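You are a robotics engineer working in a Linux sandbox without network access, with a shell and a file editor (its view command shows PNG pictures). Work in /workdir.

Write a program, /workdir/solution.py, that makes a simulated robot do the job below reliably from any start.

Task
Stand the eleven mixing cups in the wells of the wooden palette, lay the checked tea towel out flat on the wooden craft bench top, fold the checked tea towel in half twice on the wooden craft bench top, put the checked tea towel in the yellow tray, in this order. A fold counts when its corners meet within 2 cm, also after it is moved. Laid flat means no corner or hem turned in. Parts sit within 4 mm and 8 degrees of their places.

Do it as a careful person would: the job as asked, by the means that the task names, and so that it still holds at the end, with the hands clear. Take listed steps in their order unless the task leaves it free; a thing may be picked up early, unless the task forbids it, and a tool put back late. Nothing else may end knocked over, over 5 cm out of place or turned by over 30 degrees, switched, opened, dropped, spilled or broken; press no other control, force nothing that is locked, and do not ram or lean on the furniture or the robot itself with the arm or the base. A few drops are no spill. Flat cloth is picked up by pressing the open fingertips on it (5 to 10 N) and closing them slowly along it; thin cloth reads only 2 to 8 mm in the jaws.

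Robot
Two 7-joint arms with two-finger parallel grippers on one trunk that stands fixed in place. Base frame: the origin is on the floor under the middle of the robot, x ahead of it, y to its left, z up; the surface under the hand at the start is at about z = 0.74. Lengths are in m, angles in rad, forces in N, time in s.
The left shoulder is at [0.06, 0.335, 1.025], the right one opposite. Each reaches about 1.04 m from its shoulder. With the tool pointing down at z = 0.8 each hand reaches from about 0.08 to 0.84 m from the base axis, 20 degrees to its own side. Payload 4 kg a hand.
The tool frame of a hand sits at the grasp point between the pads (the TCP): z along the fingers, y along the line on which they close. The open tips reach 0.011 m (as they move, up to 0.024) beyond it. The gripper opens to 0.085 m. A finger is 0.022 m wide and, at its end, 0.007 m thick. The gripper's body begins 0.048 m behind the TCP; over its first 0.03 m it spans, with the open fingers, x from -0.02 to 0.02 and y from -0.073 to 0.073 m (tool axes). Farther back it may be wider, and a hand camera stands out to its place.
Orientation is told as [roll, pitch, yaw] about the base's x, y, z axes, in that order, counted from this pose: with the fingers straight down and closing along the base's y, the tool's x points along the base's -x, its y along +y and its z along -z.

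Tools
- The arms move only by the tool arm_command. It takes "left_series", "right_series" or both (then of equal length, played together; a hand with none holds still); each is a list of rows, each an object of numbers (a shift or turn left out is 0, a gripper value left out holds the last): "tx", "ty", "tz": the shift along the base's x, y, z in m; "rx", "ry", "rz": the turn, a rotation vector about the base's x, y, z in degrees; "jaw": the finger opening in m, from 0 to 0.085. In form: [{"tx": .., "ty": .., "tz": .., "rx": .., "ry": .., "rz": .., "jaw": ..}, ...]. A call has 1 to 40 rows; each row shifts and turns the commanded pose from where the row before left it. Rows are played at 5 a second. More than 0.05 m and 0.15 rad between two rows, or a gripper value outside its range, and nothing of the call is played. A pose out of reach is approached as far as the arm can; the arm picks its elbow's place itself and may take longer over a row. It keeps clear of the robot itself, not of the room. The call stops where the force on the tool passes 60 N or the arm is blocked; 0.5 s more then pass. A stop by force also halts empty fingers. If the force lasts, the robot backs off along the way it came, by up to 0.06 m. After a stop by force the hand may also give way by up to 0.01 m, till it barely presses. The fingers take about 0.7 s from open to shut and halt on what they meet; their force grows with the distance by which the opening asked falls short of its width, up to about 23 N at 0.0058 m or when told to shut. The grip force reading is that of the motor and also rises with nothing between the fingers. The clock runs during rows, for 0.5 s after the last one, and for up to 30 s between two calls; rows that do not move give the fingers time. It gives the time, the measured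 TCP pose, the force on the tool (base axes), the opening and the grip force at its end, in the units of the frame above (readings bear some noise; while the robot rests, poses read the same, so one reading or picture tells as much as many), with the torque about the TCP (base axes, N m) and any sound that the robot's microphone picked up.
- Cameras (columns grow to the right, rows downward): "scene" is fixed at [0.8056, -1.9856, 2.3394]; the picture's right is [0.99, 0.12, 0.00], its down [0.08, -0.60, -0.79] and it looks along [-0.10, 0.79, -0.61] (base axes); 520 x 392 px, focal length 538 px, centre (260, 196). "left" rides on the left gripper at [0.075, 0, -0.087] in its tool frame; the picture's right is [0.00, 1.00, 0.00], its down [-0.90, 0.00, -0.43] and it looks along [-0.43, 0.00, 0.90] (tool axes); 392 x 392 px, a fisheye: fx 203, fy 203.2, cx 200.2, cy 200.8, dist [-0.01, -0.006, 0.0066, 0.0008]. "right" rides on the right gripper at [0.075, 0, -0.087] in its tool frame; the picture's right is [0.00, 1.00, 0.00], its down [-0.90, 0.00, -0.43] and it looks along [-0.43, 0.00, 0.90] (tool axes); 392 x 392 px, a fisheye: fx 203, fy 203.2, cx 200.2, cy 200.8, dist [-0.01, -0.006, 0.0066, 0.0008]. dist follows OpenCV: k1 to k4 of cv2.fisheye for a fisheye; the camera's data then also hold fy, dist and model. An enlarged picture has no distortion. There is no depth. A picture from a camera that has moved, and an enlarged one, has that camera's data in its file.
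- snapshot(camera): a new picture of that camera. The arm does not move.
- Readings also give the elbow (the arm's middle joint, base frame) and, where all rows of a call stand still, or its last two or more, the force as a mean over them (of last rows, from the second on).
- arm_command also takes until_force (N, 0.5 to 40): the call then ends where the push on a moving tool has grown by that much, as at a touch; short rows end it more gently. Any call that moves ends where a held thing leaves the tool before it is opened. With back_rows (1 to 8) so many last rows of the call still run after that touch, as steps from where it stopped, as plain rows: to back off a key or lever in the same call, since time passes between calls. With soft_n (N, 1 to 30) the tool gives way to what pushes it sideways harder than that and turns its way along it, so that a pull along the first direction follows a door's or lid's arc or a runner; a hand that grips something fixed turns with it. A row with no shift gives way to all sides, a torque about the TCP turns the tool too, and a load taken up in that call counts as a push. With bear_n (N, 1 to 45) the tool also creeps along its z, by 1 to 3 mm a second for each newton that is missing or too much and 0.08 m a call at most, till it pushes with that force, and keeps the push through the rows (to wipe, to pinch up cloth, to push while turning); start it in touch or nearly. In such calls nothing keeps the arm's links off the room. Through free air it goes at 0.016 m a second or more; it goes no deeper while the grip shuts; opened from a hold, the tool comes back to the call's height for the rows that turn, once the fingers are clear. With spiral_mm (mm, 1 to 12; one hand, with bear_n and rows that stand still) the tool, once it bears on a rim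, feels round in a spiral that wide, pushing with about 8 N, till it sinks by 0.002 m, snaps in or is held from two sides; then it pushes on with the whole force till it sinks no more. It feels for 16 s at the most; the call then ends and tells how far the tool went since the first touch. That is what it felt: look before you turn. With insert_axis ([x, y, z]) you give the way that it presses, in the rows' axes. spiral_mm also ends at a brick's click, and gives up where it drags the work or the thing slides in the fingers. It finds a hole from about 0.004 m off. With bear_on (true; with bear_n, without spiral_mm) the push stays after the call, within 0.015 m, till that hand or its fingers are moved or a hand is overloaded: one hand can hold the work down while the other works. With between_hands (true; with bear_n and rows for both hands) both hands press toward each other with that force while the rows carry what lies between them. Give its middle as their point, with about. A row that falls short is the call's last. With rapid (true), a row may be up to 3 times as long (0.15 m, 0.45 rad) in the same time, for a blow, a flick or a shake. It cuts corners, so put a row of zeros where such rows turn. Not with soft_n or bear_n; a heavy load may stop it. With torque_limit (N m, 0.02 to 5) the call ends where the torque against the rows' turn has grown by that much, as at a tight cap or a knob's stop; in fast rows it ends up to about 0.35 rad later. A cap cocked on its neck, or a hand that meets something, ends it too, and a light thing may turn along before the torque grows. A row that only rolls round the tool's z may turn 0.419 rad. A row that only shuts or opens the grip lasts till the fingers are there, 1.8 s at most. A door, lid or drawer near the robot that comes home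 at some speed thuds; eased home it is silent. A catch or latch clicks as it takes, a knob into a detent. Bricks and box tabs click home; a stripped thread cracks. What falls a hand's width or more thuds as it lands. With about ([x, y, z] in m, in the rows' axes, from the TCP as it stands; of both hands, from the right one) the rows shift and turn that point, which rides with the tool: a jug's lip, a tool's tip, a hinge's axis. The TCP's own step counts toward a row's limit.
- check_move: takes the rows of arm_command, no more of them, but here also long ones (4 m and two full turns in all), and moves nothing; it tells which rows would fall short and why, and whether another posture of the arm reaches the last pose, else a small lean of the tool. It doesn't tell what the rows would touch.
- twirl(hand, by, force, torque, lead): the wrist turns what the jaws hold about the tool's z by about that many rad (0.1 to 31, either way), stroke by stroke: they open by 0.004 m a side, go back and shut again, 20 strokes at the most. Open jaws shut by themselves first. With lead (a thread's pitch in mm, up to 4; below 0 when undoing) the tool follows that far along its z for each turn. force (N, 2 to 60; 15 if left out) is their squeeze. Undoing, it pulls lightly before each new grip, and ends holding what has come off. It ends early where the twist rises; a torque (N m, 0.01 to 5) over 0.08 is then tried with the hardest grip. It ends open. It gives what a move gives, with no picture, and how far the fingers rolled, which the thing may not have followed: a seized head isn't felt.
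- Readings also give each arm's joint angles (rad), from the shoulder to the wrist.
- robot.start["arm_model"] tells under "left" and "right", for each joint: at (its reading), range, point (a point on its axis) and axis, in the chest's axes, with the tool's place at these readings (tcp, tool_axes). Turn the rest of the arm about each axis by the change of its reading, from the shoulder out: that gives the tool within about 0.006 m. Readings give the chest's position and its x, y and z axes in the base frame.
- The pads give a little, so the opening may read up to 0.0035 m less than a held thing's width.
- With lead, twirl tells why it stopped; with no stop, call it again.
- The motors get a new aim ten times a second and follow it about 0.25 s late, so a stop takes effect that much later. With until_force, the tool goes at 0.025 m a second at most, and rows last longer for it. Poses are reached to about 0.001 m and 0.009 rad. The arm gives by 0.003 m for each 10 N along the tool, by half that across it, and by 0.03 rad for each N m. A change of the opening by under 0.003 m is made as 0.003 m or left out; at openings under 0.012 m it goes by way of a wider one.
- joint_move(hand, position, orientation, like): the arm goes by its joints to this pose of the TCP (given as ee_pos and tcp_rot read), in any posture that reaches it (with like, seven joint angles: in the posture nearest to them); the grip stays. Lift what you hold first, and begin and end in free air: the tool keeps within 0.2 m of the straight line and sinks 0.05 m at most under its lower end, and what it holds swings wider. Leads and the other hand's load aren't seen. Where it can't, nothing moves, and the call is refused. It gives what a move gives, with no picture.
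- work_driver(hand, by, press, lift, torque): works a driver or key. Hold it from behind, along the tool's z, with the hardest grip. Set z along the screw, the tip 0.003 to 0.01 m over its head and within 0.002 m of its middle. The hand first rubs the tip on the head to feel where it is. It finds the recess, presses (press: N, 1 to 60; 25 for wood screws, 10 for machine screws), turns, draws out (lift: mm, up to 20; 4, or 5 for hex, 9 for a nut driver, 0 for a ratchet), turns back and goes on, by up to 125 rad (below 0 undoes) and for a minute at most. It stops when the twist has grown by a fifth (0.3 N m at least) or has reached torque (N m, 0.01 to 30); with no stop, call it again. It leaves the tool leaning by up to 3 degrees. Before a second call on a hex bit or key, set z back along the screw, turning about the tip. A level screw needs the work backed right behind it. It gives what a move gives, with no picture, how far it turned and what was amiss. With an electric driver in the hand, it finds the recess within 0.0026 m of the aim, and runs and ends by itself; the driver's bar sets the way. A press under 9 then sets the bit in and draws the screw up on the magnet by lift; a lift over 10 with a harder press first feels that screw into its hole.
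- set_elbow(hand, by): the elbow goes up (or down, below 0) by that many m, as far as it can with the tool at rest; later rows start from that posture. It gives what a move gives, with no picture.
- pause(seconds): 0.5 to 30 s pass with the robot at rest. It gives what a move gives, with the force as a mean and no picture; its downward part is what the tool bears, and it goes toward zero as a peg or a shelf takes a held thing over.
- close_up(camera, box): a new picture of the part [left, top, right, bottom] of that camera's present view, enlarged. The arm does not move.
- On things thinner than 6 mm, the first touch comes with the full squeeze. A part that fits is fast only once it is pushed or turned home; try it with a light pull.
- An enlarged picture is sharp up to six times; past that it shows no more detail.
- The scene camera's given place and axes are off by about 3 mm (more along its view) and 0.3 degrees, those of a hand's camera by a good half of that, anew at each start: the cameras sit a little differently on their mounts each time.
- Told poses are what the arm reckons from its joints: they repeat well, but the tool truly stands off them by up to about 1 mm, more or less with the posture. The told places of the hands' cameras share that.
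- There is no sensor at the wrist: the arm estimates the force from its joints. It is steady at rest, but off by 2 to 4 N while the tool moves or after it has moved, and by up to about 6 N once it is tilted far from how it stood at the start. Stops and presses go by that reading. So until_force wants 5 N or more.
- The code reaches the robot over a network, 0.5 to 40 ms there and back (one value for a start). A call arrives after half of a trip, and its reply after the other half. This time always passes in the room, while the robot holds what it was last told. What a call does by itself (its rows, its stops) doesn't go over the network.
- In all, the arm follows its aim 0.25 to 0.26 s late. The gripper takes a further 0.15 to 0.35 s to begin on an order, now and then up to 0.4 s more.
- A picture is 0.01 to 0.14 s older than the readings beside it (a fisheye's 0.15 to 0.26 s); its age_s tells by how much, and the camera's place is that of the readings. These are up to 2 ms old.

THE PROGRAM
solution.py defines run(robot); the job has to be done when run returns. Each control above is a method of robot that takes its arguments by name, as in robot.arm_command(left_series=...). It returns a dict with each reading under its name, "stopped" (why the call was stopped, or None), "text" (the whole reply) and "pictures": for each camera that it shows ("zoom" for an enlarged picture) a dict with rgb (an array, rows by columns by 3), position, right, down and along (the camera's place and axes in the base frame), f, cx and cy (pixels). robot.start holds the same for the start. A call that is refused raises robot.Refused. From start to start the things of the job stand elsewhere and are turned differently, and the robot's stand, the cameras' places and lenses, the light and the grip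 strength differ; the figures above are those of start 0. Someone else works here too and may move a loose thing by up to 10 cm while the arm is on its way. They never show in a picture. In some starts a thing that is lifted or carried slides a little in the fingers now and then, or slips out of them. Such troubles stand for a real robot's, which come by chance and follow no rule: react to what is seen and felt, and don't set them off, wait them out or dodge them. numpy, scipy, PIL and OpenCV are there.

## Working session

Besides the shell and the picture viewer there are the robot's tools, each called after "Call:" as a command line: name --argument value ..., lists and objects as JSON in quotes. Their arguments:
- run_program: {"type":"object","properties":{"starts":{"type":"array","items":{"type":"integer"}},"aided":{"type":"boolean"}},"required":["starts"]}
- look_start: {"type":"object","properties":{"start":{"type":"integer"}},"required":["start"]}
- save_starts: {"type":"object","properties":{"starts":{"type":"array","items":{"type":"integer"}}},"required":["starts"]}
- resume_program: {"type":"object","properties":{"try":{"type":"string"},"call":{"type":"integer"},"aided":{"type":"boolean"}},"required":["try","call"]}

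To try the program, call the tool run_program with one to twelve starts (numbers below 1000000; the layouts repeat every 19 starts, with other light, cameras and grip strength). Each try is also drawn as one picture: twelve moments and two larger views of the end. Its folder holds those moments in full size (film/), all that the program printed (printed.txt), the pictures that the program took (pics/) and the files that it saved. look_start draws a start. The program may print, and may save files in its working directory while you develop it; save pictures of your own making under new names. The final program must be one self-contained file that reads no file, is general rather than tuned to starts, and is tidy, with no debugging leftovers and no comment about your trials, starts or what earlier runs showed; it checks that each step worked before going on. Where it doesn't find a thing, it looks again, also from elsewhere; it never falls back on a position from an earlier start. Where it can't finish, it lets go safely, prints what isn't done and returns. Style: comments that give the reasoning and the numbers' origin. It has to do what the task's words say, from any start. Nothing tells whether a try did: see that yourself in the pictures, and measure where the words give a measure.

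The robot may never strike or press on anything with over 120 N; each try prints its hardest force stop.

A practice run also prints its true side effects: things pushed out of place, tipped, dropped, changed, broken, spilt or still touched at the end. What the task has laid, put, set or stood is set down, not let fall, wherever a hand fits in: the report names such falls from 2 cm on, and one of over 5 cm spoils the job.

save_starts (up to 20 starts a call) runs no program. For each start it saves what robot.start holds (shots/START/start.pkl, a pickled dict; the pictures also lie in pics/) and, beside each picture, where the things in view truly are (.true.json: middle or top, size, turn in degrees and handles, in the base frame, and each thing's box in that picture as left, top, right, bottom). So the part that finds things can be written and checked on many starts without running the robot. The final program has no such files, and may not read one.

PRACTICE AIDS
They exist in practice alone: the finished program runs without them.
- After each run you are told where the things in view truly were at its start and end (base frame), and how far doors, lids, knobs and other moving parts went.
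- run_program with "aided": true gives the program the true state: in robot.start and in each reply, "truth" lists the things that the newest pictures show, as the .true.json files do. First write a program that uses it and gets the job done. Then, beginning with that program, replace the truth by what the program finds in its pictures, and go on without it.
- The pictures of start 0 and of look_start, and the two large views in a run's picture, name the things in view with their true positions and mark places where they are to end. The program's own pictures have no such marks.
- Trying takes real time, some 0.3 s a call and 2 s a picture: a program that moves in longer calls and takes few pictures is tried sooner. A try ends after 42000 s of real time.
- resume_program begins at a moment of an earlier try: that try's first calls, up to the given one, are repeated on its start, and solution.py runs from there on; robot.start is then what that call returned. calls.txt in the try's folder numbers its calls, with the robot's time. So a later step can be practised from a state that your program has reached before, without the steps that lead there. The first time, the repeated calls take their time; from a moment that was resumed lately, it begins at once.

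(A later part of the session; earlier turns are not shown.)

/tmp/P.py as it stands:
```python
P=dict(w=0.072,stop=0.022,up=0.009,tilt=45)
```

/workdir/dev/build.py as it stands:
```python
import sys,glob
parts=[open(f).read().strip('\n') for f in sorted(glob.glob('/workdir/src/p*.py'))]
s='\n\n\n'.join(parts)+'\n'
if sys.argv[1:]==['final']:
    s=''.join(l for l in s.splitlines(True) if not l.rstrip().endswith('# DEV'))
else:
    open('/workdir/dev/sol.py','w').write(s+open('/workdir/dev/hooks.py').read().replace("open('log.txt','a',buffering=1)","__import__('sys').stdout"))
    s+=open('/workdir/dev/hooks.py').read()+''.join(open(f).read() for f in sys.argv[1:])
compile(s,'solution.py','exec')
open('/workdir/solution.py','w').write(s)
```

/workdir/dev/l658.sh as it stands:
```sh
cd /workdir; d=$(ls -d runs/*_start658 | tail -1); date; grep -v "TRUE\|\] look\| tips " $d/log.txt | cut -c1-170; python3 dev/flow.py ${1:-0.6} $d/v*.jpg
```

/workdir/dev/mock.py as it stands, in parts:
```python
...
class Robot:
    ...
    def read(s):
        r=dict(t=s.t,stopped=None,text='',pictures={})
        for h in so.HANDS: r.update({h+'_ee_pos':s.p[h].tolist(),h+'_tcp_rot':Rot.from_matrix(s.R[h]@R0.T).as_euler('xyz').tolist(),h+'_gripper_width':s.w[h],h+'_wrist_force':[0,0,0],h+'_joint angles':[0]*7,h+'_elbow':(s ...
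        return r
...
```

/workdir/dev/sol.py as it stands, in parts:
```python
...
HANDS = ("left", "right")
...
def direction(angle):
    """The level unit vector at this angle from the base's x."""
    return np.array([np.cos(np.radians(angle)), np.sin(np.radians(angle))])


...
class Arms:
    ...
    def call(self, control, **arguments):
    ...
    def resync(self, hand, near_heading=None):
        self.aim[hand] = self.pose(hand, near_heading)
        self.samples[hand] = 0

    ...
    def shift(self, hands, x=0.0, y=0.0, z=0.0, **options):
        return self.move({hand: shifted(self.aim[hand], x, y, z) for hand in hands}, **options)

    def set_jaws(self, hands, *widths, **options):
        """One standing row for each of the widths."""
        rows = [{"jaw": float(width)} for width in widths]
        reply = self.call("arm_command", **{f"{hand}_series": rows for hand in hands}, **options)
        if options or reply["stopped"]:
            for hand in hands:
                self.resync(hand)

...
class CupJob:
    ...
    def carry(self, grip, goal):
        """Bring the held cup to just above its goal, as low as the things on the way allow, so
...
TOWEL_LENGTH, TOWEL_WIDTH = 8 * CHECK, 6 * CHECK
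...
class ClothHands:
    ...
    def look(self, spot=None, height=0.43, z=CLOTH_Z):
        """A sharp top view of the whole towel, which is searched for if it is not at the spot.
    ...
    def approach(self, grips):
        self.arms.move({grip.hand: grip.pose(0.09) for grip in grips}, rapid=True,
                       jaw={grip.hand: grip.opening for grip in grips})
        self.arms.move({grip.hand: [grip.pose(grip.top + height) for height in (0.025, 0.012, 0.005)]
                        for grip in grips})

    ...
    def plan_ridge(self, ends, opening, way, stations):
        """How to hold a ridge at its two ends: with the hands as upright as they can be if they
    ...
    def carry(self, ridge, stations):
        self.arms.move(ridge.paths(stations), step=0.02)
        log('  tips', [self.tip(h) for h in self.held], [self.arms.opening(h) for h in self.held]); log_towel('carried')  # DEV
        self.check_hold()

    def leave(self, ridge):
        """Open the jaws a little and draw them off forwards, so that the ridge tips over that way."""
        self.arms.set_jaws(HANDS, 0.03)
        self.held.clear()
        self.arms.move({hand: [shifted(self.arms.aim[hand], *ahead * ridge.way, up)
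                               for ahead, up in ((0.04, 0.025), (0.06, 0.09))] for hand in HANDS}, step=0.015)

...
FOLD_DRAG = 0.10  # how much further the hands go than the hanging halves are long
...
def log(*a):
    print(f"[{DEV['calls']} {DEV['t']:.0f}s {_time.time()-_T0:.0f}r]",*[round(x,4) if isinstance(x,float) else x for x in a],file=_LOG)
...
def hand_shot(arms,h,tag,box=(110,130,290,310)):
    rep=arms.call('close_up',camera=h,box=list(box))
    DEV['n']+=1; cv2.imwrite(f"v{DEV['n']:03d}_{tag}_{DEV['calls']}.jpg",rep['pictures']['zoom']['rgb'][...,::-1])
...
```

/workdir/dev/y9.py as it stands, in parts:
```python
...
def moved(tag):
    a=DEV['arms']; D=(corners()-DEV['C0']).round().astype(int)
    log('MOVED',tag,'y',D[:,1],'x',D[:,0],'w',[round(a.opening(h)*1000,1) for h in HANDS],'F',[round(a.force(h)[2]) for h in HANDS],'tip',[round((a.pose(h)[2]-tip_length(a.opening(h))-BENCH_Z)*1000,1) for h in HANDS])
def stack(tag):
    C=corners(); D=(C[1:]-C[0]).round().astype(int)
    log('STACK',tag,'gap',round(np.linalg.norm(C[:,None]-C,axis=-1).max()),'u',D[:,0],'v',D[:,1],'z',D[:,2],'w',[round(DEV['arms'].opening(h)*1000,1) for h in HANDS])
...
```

```bash
cd /workdir && for r in 019_start81 026_start570 027_start614; do echo "#### $r"; awk '/    def pinch\(/,/def check_hold/' runs/$r/solution.py; done; grep -n "fold 2" -A8 runs/027_start614/log.txt runs/027_start633/log.txt runs/026_start570/log.txt runs/019_start81/log.txt | grep -v TRUE | cut -c1-330
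```

```text
#### 019_start81
    def pinch(self, grips):
        """Press the open tips on the cloth and shut them slowly. The hand moves inward as
        they shut, so that the inner finger stands still and pins the towel where it lies."""
        arms = self.arms
        self.approach(grips)
        steps = round(max(grip.opening for grip in grips) / 0.005)
        pressing = 6 + round(max(grip.top for grip in grips) / 0.003)  # it creeps 3 mm a row
        series = {}
        for grip in grips:
            widths = np.linspace(grip.opening, 0, steps + 1)
            # Wide jaws lengthen faster than the hand gives way, so it draws back by most of that.
            # And a row without any shift would wait a second for the fingers.
            back = np.maximum(0.7 * np.diff(tip_length(widths)) - 0.0002, 0) - 0.0001
            shifts = at_height(grip.inward, 0) * grip.opening / 2 / steps \
                - np.outer(back, tool_axes(arms.aim[grip.hand])[:, 2])
            closing = [dict(zip(ROW_KEYS, shift), jaw=width)
                       for width, shift in zip(widths[1:].tolist(), shifts.tolist())]
            series[f"{grip.hand}_series"] = [{"jaw": grip.opening}] * pressing + closing + [{"jaw": 0}] * 3
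        arms.call("arm_command", **series, bear_n=PINCH_FORCE)
        for grip in grips:
            arms.resync(grip.hand)
            self.held[grip.hand] = grip
        log('pinched', [(g.hand, g.point, arms.opening(g.hand), arms.force(g.hand), arms.aim[g.hand][2]) for g in grips])  # DEV
        self.check_hold(0.0013)
        arms.shift([grip.hand for grip in grips], z=0.02, step=0.011)
        log('  lifted', [arms.opening(g.hand) for g in grips])  # DEV
        self.check_hold(0.0013)

    def check_hold(self, least=0.0005):
#### 026_start570
    def pinch(self, grips):
        """Press the open tips on the cloth and shut them slowly. The hand moves inward as
        they shut, so that the inner finger stands still and pins the towel where it lies."""
        arms = self.arms
        self.approach(grips)
        steps = round(max(grip.opening for grip in grips) / 0.005)
        pressing = 6 + round(max(grip.top for grip in grips) / 0.003)  # it creeps 3 mm a row
        series = {}
        for grip in grips:
            widths = np.linspace(grip.opening, 0, steps + 1)
            # Wide jaws lengthen faster than the hand gives way, so it draws back by most of that.
            # And a row without any shift would wait a second for the fingers.
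            back = np.maximum(0.7 * np.diff(tip_length(widths)) - 0.0002, 0) - 0.0001
            shifts = at_height(grip.inward, 0) * grip.opening / 2 / steps \
                - np.outer(back, tool_axes(arms.aim[grip.hand])[:, 2])
            closing = [dict(zip(ROW_KEYS, shift), jaw=width)
                       for width, shift in zip(widths[1:].tolist(), shifts.tolist())]
            series[f"{grip.hand}_series"] = [{"jaw": grip.opening}] * pressing + closing + [{"jaw": 0}] * 3
        arms.call("arm_command", **series, bear_n=PINCH_FORCE)
        for grip in grips:
            arms.resync(grip.hand)
            self.held[grip.hand] = grip
        log('pinched', [(g.hand, g.point, arms.opening(g.hand), arms.force(g.hand), arms.aim[g.hand][2]) for g in grips])  # DEV
        self.check_hold(0.0013)
        arms.shift([grip.hand for grip in grips], z=0.02, step=0.011)
        log('  lifted', [arms.opening(g.hand) for g in grips])  # DEV
        self.check_hold(0.0013)

    def check_hold(self, least=0.0005):
#### 027_start614
    def pinch(self, grips):
        """Press the open tips on the cloth and shut them slowly. The hand moves inward as
        they shut, so that the inner finger stands still and pins the towel where it lies."""
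        arms = self.arms
        self.approach(grips)
        steps = round(max(grip.opening for grip in grips) / 0.005)
        pressing = 6 + round(max(grip.top for grip in grips) / 0.003)  # it creeps 3 mm a row
        series = {}
        for grip in grips:
            widths = np.linspace(grip.opening, 0, steps + 1)
            # Wide jaws lengthen faster than the hand gives way, so it draws back by most of that.
            # And a row without any shift would wait a second for the fingers.
            back = np.maximum(0.7 * np.diff(tip_length(widths)) - 0.0002, 0) - 0.0001
            shifts = at_height(grip.inward, 0) * grip.opening / 2 / steps \
                - np.outer(back, tool_axes(arms.aim[grip.hand])[:, 2])
            closing = [dict(zip(ROW_KEYS, shift), jaw=width)
                       for width, shift in zip(widths[1:].tolist(), shifts.tolist())]
            series[f"{grip.hand}_series"] = [{"jaw": grip.opening}] * pressing + closing + [{"jaw": 0}] * 3
        arms.call("arm_command", **series, bear_n=PINCH_FORCE)
        for grip in grips:
            arms.resync(grip.hand)
            self.held[grip.hand] = grip
        log('pinched', [(g.hand, g.point, arms.opening(g.hand), arms.force(g.hand), arms.aim[g.hand][2]) for g in grips])  # DEV
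        self.check_hold(0.0013)
        arms.shift([grip.hand for grip in grips], z=0.02, step=0.011)
        log('  lifted', [arms.opening(g.hand) for g in grips])  # DEV
        self.check_hold(0.0013)
        self.drawn = np.zeros(2)

    def check_hold(self, least=0.0005):
runs/027_start614/log.txt:55:[124 192s 2362r] == fold 2 [-0.0031  0.0059]
runs/027_start614/log.txt-56-[124 192s 2362r]   VARIANT w2 0.064
runs/027_start614/log.txt-57-[125 192s 2365r]   ridge [('left', array([ 0.5379, -0.0131]), 1, 0), ('right', array([ 0.4077, -0.0158]), 181, -10)]
runs/027_start614/log.txt-58-[128 209s 2583r] pinched [('left', array([ 0.5379, -0.0131]), 0.004, array([0.5, 0.7, 9.9]), 0.7659), ('right', array([ 0.4077, -0.0158]), 0.0044, array([ 0.4, -0.5,  9.2]), 0.7671)]
runs/027_start614/log.txt-59-[129 210s 2612r]   lifted [0.0035, 0.0044]
runs/027_start614/log.txt-60-[132 214s 2671r]   tips [array([ 0.5371, -0.2073,  0.8954]), array([ 0.4084, -0.2073,  0.8974])] [0.0035, 0.0044]
runs/027_start614/log.txt-62-[135 218s 2728r]   tips [array([0.5383, 0.0133, 0.7583]), array([0.4081, 0.0132, 0.7594])] [0.0035, 0.0044]
--
runs/027_start633/log.txt:85:[213 290s 3084r] == fold 2 [-0.0049  0.0014]
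runs/027_start633/log.txt-86-[213 290s 3084r]   VARIANT w2 0.064
runs/027_start633/log.txt-87-[214 290s 3087r]   ridge [('left', array([ 0.5275, -0.0036]), 0, 0), ('right', array([ 0.3973, -0.0036]), 180, -10)]
runs/027_start633/log.txt-88-[217 312s 3395r] pinched [('left', array([ 0.5275, -0.0036]), 0.0048, array([-2.5, -2.6,  9.7]), 0.7666), ('right', array([ 0.3973, -0.0036]), 0.0053, array([ 1.8, -0.7,  8.4]), 0.7682)]
runs/027_start633/log.txt-89-[218 314s 3430r]   lifted [0.0044, 0.0048]
runs/027_start633/log.txt-90-[221 318s 3500r]   tips [array([ 0.5285, -0.2015,  0.8958]), array([ 0.3975, -0.2011,  0.8979])] [0.0044, 0.0048]
runs/027_start633/log.txt-92-[224 322s 3569r]   tips [array([0.5272, 0.0196, 0.7582]), array([0.3967, 0.0192, 0.76  ])] [0.0044, 0.0048]
--
runs/026_start570/log.txt:253:[441 588s 3557r] == fold 2 [-0.0041  0.0019]
runs/026_start570/log.txt-254-[441 588s 3557r]   VARIANT w2 0.07
runs/026_start570/log.txt-255-[441 588s 3557r]   VARIANT tilt2 10
runs/026_start570/log.txt-256-[442 588s 3560r]   ridge [('left', array([ 0.5306, -0.0132]), 0, 0), ('right', array([ 0.4004, -0.0132]), 180, -10)]
runs/026_start570/log.txt-257-[445 605s 3846r] pinched [('left', array([ 0.5306, -0.0132]), 0.0053, array([-0.9,  2.5,  9.8]), 0.7658), ('right', array([ 0.4004, -0.0132]), 0.0055, array([ 1.7, -0.2,  9.3]), 0.767)]
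runs/026_start570/log.txt-258-[446 607s 3890r]   lifted [0.0043, 0.0043]
runs/026_start570/log.txt-259-[447 610s 3969r]   tips [array([ 0.5307, -0.2015,  0.8929]), array([ 0.4005, -0.202 ,  0.8947])] [0.0043, 0.0043]
runs/026_start570/log.txt-261-[450 614s 4046r]   tips [array([0.5301, 0.0161, 0.7581]), array([0.4002, 0.0174, 0.7602])] [0.0043, 0.0043]
--
runs/019_start81/log.txt:17:[29 214s 283r] == fold 2 [-0.0039  0.0026]
runs/019_start81/log.txt-18-[30 214s 286r]   ridge [('left', array([ 0.3833, -0.0375]), -181, -10), ('right', array([ 0.5135, -0.0389]), -1, 0)]
runs/019_start81/log.txt-19-[33 234s 516r] pinched [('left', array([ 0.3833, -0.0375]), 0.0077, array([ 1.7, -0.9,  9.3]), 0.7681), ('right', array([ 0.5135, -0.0389]), 0.0059, array([ 0.6, -0.3,  8.4]), 0.7662)]
runs/019_start81/log.txt-20-[34 235s 536r]   lifted [0.0055, 0.0033]
runs/019_start81/log.txt-21-[35 240s 606r]   tips [array([ 0.3827, -0.2442,  0.8914]), array([ 0.5133, -0.2447,  0.8892])] [0.0053, 0.0033]
runs/019_start81/log.txt-23-[38 244s 670r]   tips [array([ 0.3827, -0.0301,  0.76  ]), array([ 0.5126, -0.0296,  0.7569])] [0.0053, 0.0033]
runs/019_start81/log.txt-25-[41 248s 694r]   elbow left [ 0.0609  0.1468 -0.042 ]
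```

```bash
cd /workdir && grep -h "fold 2" -A3 runs/036_start*/log.txt | grep "ridge\|pinched" | sed 's/array//g' | cut -c1-260
```

```text
[447 628s 3907r]   ridge [('left', ([ 0.5221, -0.0371]), -4, 0), ('right', ([ 0.3902, -0.0289]), 176, -10)]
[450 649s 4103r] pinched [('left', ([ 0.5221, -0.0371]), 0.0051, ([1.4, 0.5, 8. ]), 0.7658), ('right', ([ 0.3902, -0.0289]), 0.0035, ([ 2.2, -2. ,  9.7]), 0.7673)]
[361 486s 2959r]   ridge [('left', ([ 0.5296, -0.0399]), -1, 0), ('right', ([ 0.3979, -0.0365]), 179, -10)]
[364 505s 3199r] pinched [('left', ([ 0.5296, -0.0399]), 0.0065, ([ 0.1, -2.8,  8.1]), 0.7663), ('right', ([ 0.3979, -0.0365]), 0.0053, ([ 2.7,  3.4, 11.6]), 0.7665)]
[423 611s 3406r]   ridge [('left', ([ 0.5142, -0.0386]), 0, 0), ('right', ([ 0.3828, -0.0392]), 180, -10)]
[426 632s 3660r] pinched [('left', ([ 0.5142, -0.0386]), 0.0028, ([-1.6, -0.5,  9. ]), 0.766), ('right', ([ 0.3828, -0.0392]), 0.0056, ([ 0.8, -1.2,  9.3]), 0.7674)]
[650 1009s 7535r]   ridge [('left', ([ 0.5158, -0.0388]), 0, 0), ('right', ([ 0.3843, -0.0396]), 180, -10)]
[653 1028s 7769r] pinched [('left', ([ 0.5158, -0.0388]), 0.0048, ([-0.7,  2.1,  8.5]), 0.7662), ('right', ([ 0.3843, -0.0396]), 0.0087, ([ 0.4, -0.1,  9.4]), 0.7667)]
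[345 452s 2673r]   ridge [('left', ([ 0.5377, -0.0365]), 0, 0), ('right', ([ 0.4062, -0.036 ]), 180, -10)]
[348 469s 2921r] pinched [('left', ([ 0.5377, -0.0365]), 0.0044, ([-0.9, -0.5,  9.5]), 0.766), ('right', ([ 0.4062, -0.036 ]), 0.0044, ([ 1.5, -0.3,  8.9]), 0.7673)]
[571 817s 6134r]   ridge [('left', ([ 0.5373, -0.0387]), 2, 0), ('right', ([ 0.4054, -0.0421]), 182, -10)]
[574 836s 6312r] pinched [('left', ([ 0.5373, -0.0387]), 0.004, ([ 0.8, -0.8,  8.7]), 0.7658), ('right', ([ 0.4054, -0.0421]), 0.0052, ([-2.3,  0.5, 10.1]), 0.7674)]
[358 466s 2571r]   ridge [('left', ([ 0.5316, -0.0414]), 0, 0), ('right', ([ 0.4002, -0.0404]), 180, -10)]
[361 486s 2827r] pinched [('left', ([ 0.5316, -0.0414]), 0.0032, ([-0.4,  0.8,  8.1]), 0.7659), ('right', ([ 0.4002, -0.0404]), 0.0077, ([ 1.3, -2.5,  8.7]), 0.7669)]
[485 667s 4419r]   ridge [('left', ([ 0.53 , -0.042]), 2, 0), ('right', ([ 0.3984, -0.0456]), 182, -10)]
[488 686s 4654r] pinched [('left', ([ 0.53 , -0.042]), 0.0044, ([-0.3,  0.7,  9.9]), 0.7659), ('right', ([ 0.3984, -0.0456]), 0.006, ([ 0.4, -2.1,  8.1]), 0.7674)]
[629 900s 6642r]   ridge [('left', ([ 0.528 , -0.0393]), 0, 0), ('right', ([ 0.3962, -0.0394]), 180, -10)]
[632 918s 7124r] pinched [('left', ([ 0.528 , -0.0393]), 0.0065, ([-0.6,  1.5,  8.7]), 0.766), ('right', ([ 0.3962, -0.0394]), 0.0071, ([ 0.8, -2.4,  8.9]), 0.7671)]
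[342 459s 2510r]   ridge [('left', ([ 0.5152, -0.0399]), -1, 0), ('right', ([ 0.3838, -0.0372]), 179, -10)]
[345 478s 2750r] pinched [('left', ([ 0.5152, -0.0399]), 0.0056, ([0. , 2.5, 8.7]), 0.7659), ('right', ([ 0.3838, -0.0372]), 0.0072, ([-1.3, -1.1,  8.9]), 0.7672)]
[659 932s 6504r]   ridge [('left', ([ 0.5157, -0.0388]), -1, 0), ('right', ([ 0.3834, -0.0372]), 179, -10)]
[662 952s 6855r] pinched [('left', ([ 0.5157, -0.0388]), 0.0064, ([1.6, 3.7, 8.8]), 0.7659), ('right', ([ 0.3834, -0.0372]), 0.0032, ([0.6, 2.8, 9.7]), 0.7674)]
[401 518s 2912r]   ridge [('left', ([ 0.5153, -0.0398]), 1, 0), ('right', ([ 0.3832, -0.041 ]), 181, -10)]
[404 535s 3101r] pinched [('left', ([ 0.5153, -0.0398]), 0.0048, ([-0.6,  1.6,  9. ]), 0.7662), ('right', ([ 0.3832, -0.041 ]), 0.004, ([ 0.7,  1. , 10.1]), 0.7673)]
[574 796s 5622r]   ridge [('left', ([ 0.5147, -0.0398]), -1, 0), ('right', ([ 0.3825, -0.0385]), 179, -10)]
[577 817s 5893r] pinched [('left', ([ 0.5147, -0.0398]), 0.0052, ([2.3, 2.6, 8.6]), 0.766), ('right', ([ 0.3825, -0.0385]), 0.0036, ([0.9, 0.9, 9.9]), 0.767)]
[334 462s 2604r]   ridge [('left', ([ 0.516 , -0.0405]), 1, 0), ('right', ([ 0.3838, -0.043 ]), 181, -10)]
[337 480s 2781r] pinched [('left', ([ 0.516 , -0.0405]), 0.008, ([-0.8,  0.2,  9.2]), 0.7663), ('right', ([ 0.3838, -0.043 ]), 0.0076, ([2.1, 1.6, 9.6]), 0.7678)]
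[487 607s 3185r]   ridge [('left', ([ 0.5299, -0.0396]), -1, 0), ('right', ([ 0.3983, -0.0372]), 179, -10)]
[490 622s 3377r] pinched [('left', ([ 0.5299, -0.0396]), 0.0032, ([-1.2,  0.6,  8.8]), 0.7664), ('right', ([ 0.3983, -0.0372]), 0.0061, ([-0.9,  0.3,  7.5]), 0.7674)]
[343 455s 2499r]   ridge [('left', ([ 0.5145, -0.0417]), -1, 0), ('right', ([ 0.3824, -0.0404]), 179, -10)]
[346 475s 2684r] pinched [('left', ([ 0.5145, -0.0417]), 0.0048, ([-0.8,  0. ,  9.3]), 0.7667), ('right', ([ 0.3824, -0.0404]), 0.0072, ([0.6, 0.3, 9. ]), 0.7679)]
[638 912s 6497r]   ridge [('left', ([ 0.5151, -0.0391]), -2, 0), ('right', ([ 0.3832, -0.0354]), 178, -10)]
[641 929s 6673r] pinched [('left', ([ 0.5151, -0.0391]), 0.0056, ([-0.4, -2.6,  8.1]), 0.7667), ('right', ([ 0.3832, -0.0354]), 0.0056, ([ 0. , -0.4,  8.1]), 0.7677)]
[447 585s 3604r]   ridge [('left', ([ 0.5158, -0.0406]), 0, 0), ('right', ([ 0.3835, -0.0409]), 180, -10)]
[450 606s 3823r] pinched [('left', ([ 0.5158, -0.0406]), 0.0048, ([-2.4,  1.2,  8.9]), 0.7661), ('right', ([ 0.3835, -0.0409]), 0.0036, ([ 1.7, -1.4,  8.4]), 0.7678)]
[662 897s 6137r]   ridge [('left', ([ 0.5156, -0.0422]), 0, 0), ('right', ([ 0.3834, -0.0417]), 180, -10)]
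[665 915s 6309r] pinched [('left', ([ 0.5156, -0.0422]), 0.0044, ([-0.8,  2.4,  9.2]), 0.7662), ('right', ([ 0.3834, -0.0417]), 0.0048, ([-0.1, -1.1,  9.2]), 0.7676)]
```

```bash
cd /workdir
cat > dev/e7.py <<'E'
def loose_grip(hands,grips,stop,force):
    arms=hands.arms; w0=grips[0].opening
    hands.approach(grips)
    W=np.linspace(w0,stop,round((w0-stop)/0.005)+1)[1:]
    arms.call('arm_command',**{h+'_series':[dict(jaw=w0)]*6+[dict(tz=-0.0001,jaw=float(w)) for w in W] for h in HANDS},bear_n=force); moved('arch')
    for h in HANDS: arms.resync(h)
    for h in HANDS: hand_shot(arms,h,'p',(80,110,320,290))
    arms.shift(HANDS,z=0.025,step=0.01); moved('up'); log([arms.readings[h+'_gripper_force'] for h in HANDS])
    for g in grips: hands.held[g.hand]=g
    for h in HANDS: hand_shot(arms,h,'p',(80,110,320,290))
def experiment(job):
    hands=job.hands; arms=hands.arms; w=P['w']; way=direction(90); tilt=P['tilt']
    ends=np.array([[0.3832,-0.041],[0.5153,-0.0398]])+P.get('off',0); end=np.array([0.45,-0.009]); half=TOWEL_WIDTH/2
    line, hanging = np.mean(ends, axis=0), half - 0.025
    start = end - (hanging + FOLD_DRAG) * way
    lifting = [(line + (0.15 + 0.85 * share) * (start - line), hanging + 0.035, share * tilt, share) for share in np.linspace(0, 1, 3)]
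    laying = [(start + 0.02 * way, hanging + 0.006,tilt), (start + 0.08 * way, hanging - 0.025,tilt),(end - 0.05 * way, 0.03,tilt), (end - 0.03 * way, 0.018,tilt), (end, 0.018,tilt)]
    ridge=hands.plan_ridge(ends,w,way,lifting+laying)
    loose_grip(hands,ridge.grips,P['stop'],P['force'])
    hands.carry(ridge,lifting); stack('hang')
    for h in HANDS: hand_shot(arms,h,'p',(80,110,320,290))
    if P.get('short'): return
    hands.carry(ridge,laying)
    hands.leave(ridge); stack('left'); hands.look(end-0.05*way,0.3)
E
echo "P=dict(w=0.07,stop=0.012,force=9,tilt=25,short=1)" > /tmp/P.py; python3 dev/build.py dev/y9.py dev/e7.py /tmp/P.py
```

```text
(no output)
```

Call:
resume_program --try "036_start658" --call 400 --aided true

```text
start 658: the program ran to its end; ended at 530 s after 12 calls; force stops 0; side effects: towel tray was pushed out of place; picture: runs/039_start658/film.png
truly, at the start (base frame, m): mixing cup middle [0.349, -0.29, 0.764], turned -65.0 degrees; mixing cup middle [0.35, -0.347, 0.764], turned -13.0 degrees; mixing cup middle [0.32, -0.41, 0.758], turned -118.0 degrees; mixing cup middle [0.363, -0.491, 0.764], turned -48.0 degrees; mixing cup middle [0.424, -0.314, 0.764], turned -90.0 degrees; mixing cup middle [0.424, -0.38, 0.764], turned -90.0 degrees; mixing cup middle [0.424, -0.446, 0.764], turned -90.0 degrees; mixing cup middle [0.523, -0.212, 0.756], turned 7.0 degrees; mixing cup middle [0.48, -0.347, 0.764], turned -90.0 degrees; mixing cup middle [0.48, -0.413, 0.764], turned -90.0 degrees; mixing cup middle [0.48, -0.479, 0.764], turned -90.0 degrees; checked tea towel middle [0.582, -0.093, 0.757], its own corners [[0.558, -0.131, 0.741], [0.527, 0.016, 0.747], [0.579, 0.001, 0.753], [0.689, -0.182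, 0.741]], 28% lying open; wooden craft bench top top [0.695, -0.055, 0.74], turned -90.0 degrees; towel tray top [0.529, 0.285, 0.744], turned -61.0 degrees; cup board middle [0.51, -0.38, 0.748], turned -90.0 degrees; wooden palette middle [0.6, -0.38, 0.758], turned -90.0 degrees
truly, at the end (base frame, m): mixing cup middle [0.553, -0.458, 0.769], turned -68.0 degrees; mixing cup middle [0.6, -0.328, 0.769], turned 16.0 degrees; mixing cup middle [0.553, -0.354, 0.769], turned 149.0 degrees; mixing cup middle [0.601, -0.381, 0.769], turned -48.0 degrees; mixing cup middle [0.648, -0.354, 0.769], turned -90.0 degrees; mixing cup middle [0.601, -0.432, 0.769], turned -90.0 degrees; mixing cup middle [0.648, -0.303, 0.769], turned -90.0 degrees; mixing cup middle [0.552, -0.407, 0.769], turned -108.0 degrees; mixing cup middle [0.648, -0.458, 0.769], turned -90.0 degrees; mixing cup middle [0.552, -0.303, 0.769], turned -98.0 degrees; mixing cup middle [0.649, -0.406, 0.769], turned -90.0 degrees; checked tea towel middle [0.45, -0.044, 0.747], its own corners [[0.359, -0.161, 0.741], [0.358, -0.161, 0.746], [0.352, 0.064, 0.742], [0.359, 0.073, 0.741]], 40% lying open; wooden craft bench top top [0.695, -0.055, 0.74], turned -90.0 degrees; towel tray top [0.527, 0.378, 0.744], turned -90.0 degrees; cup board middle [0.51, -0.38, 0.748], turned -90.0 degrees; wooden palette middle [0.6, -0.38, 0.758], turned -90.0 degrees
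```

```bash
sh /workdir/dev/l658.sh 0.9
```

```text
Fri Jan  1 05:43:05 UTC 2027
[3 0s 3r]   ridge [('left', array([ 0.5153, -0.0398]), 1, 0), ('right', array([ 0.3832, -0.041 ]), 181, -10)]
[6 528s 84r] MOVED arch y [ 32  30 -28 -28] x [1 2 4 4] w [10.0, 10.8] F [9, 10] tip [2.2, 3.0]
[9 529s 103r] MOVED up y [ 28  27 -27 -28] x [2 3 3 2] w [9.2, 10.0] F [-2, 0] tip [20.1, 22.8]
[9 529s 103r] [0.0, 0.1]
[12 530s 117r]   !! arm_command stopped in row 4 (right hand): the held thing left the tool; the commanded pose is now the measured one
[12 530s 117r] CRASH Traceback (most recent call last):
  File "solution.py", line 2270, in run
    try: experiment(setup(robot))
         ~~~~~~~~~~^^^^^^^^^^^^^^
  File "solution.py", line 2291, in experiment
    hands.carry(ridge,lifting); stack('hang')
    ~~~~~~~~~~~^^^^^^^^^^^^^^^
  File "solution.py", line 1659, in carry
    self.arms.move(ridge.paths(stations), step=0.02)
    ~~~~~~~~~~~~~~^^^^^^^^^^^^^^^^^^^^^^^^^^^^^^^^^^
  File "solution.py", line 279, in move
    raise (Slipped if "left the tool" in why else Trouble)(why)
<run_path>.Slipped: stopped in row 4 (right hand): the held thing left the tool; the commanded pose is now the measured one

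(355, 1420, 3)
```

View /workdir/view/m.jpg

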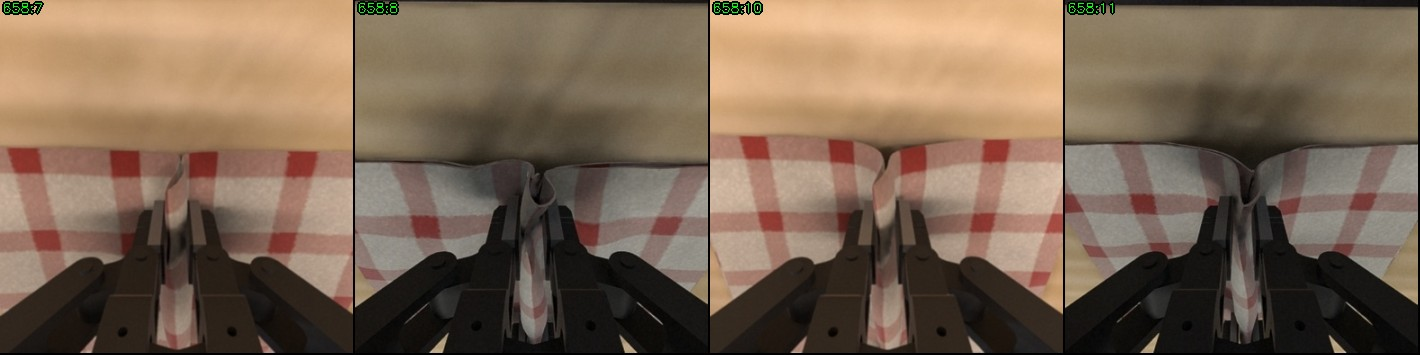

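```bash
cd /workdir && python3 - <<'E'
s=open('dev/e7.py').read()
s=s.replace("""    for h in HANDS: hand_shot(arms,h,'p',(80,110,320,290))
    arms.shift(HANDS,z=0.025,step=0.01); moved('up'); log([arms.readings[h+'_gripper_force'] for h in HANDS])
""","""    arms.shift(HANDS,z=P['up'],step=0.01); moved('up')
    arms.set_jaws(HANDS,P['last']); moved('shut'); log([arms.readings[h+'_gripper_force'] for h in HANDS])
""")
open('dev/e7.py','w').write(s)
E
echo "P=dict(w=0.07,stop=0.012,force=9,tilt=25,up=0.022,last=0)" > /tmp/P.py; python3 dev/build.py dev/y9.py dev/e7.py /tmp/P.py
```

```text
(no output)
```

Call:
resume_program --try "036_start658" --call 400 --aided true

```text
start 658: the program ran to its end; ended at 555 s after 23 calls; force stops 0; side effects: towel tray was pushed out of place; picture: runs/040_start658/film.png
truly, at the start (base frame, m): mixing cup middle [0.349, -0.29, 0.764], turned -65.0 degrees; mixing cup middle [0.35, -0.347, 0.764], turned -13.0 degrees; mixing cup middle [0.32, -0.41, 0.758], turned -118.0 degrees; mixing cup middle [0.363, -0.491, 0.764], turned -48.0 degrees; mixing cup middle [0.424, -0.314, 0.764], turned -90.0 degrees; mixing cup middle [0.424, -0.38, 0.764], turned -90.0 degrees; mixing cup middle [0.424, -0.446, 0.764], turned -90.0 degrees; mixing cup middle [0.523, -0.212, 0.756], turned 7.0 degrees; mixing cup middle [0.48, -0.347, 0.764], turned -90.0 degrees; mixing cup middle [0.48, -0.413, 0.764], turned -90.0 degrees; mixing cup middle [0.48, -0.479, 0.764], turned -90.0 degrees; checked tea towel middle [0.582, -0.093, 0.757], its own corners [[0.558, -0.131, 0.741], [0.527, 0.016, 0.747], [0.579, 0.001, 0.753], [0.689, -0.182, 0.741]], 28% lying open; wooden craft bench top top [0.695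, -0.055, 0.74], turned -90.0 degrees; towel tray top [0.529, 0.285, 0.744], turned -61.0 degrees; cup board middle [0.51, -0.38, 0.748], turned -90.0 degrees; wooden palette middle [0.6, -0.38, 0.758], turned -90.0 degrees
truly, at the end (base frame, m): mixing cup middle [0.553, -0.458, 0.769], turned -68.0 degrees; mixing cup middle [0.6, -0.328, 0.769], turned 16.0 degrees; mixing cup middle [0.553, -0.354, 0.769], turned 149.0 degrees; mixing cup middle [0.601, -0.381, 0.769], turned -48.0 degrees; mixing cup middle [0.648, -0.354, 0.769], turned -90.0 degrees; mixing cup middle [0.601, -0.432, 0.769], turned -90.0 degrees; mixing cup middle [0.648, -0.303, 0.769], turned -90.0 degrees; mixing cup middle [0.552, -0.407, 0.769], turned -108.0 degrees; mixing cup middle [0.648, -0.458, 0.769], turned -90.0 degrees; mixing cup middle [0.552, -0.303, 0.769], turned -98.0 degrees; mixing cup middle [0.649, -0.406, 0.769], turned -90.0 degrees; checked tea towel middle [0.451, -0.059, 0.744], its own corners [[0.357, -0.129, 0.741], [0.354, -0.127, 0.749], [0.351, -0.114, 0.743], [0.378, -0.154, 0.744]], 29% lying open; wooden craft bench top top [0.695, -0.055, 0.74], turned -90.0 degrees; towel tray top [0.527, 0.378, 0.744], turned -90.0 degrees; yellow tray middle [0.527, 0.378, 0.752], turned -90.0 degrees; cup board middle [0.51, -0.38, 0.748], turned -90.0 degrees
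```

```bash
sh /workdir/dev/l658.sh 0.8
```

```text
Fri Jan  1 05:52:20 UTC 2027
[3 0s 3r]   ridge [('left', array([ 0.5153, -0.0398]), 1, 0), ('right', array([ 0.3832, -0.041 ]), 181, -10)]
[6 531s 130r] MOVED arch y [ 35  31 -23 -24] x [-1  1  6  5] w [12.8, 11.6] F [10, 10] tip [2.2, 2.9]
[7 533s 168r] MOVED up y [ 33  29 -23 -28] x [-1  1  5  0] w [13.2, 10.4] F [-1, -1] tip [16.4, 20.0]
[8 539s 252r] MOVED shut y [ 33  30 -23 -31] x [-1  1  5 -2] w [3.6, 3.6] F [-1, -1] tip [16.6, 20.2]
[8 539s 252r] [10.3, 8.6]
[11 543s 310r] STACK hang gap 44 u [ 4 21 -4] v [ 8 12 14] z [ -8 -37  -2] w [3.6, 3.6]
[16 550s 381r] STACK left gap 48 u [ 3 24 -3] v [ -2 -27  13] z [-8 -5 -6] w [30.4, 29.6]
(316, 1449, 3)
```

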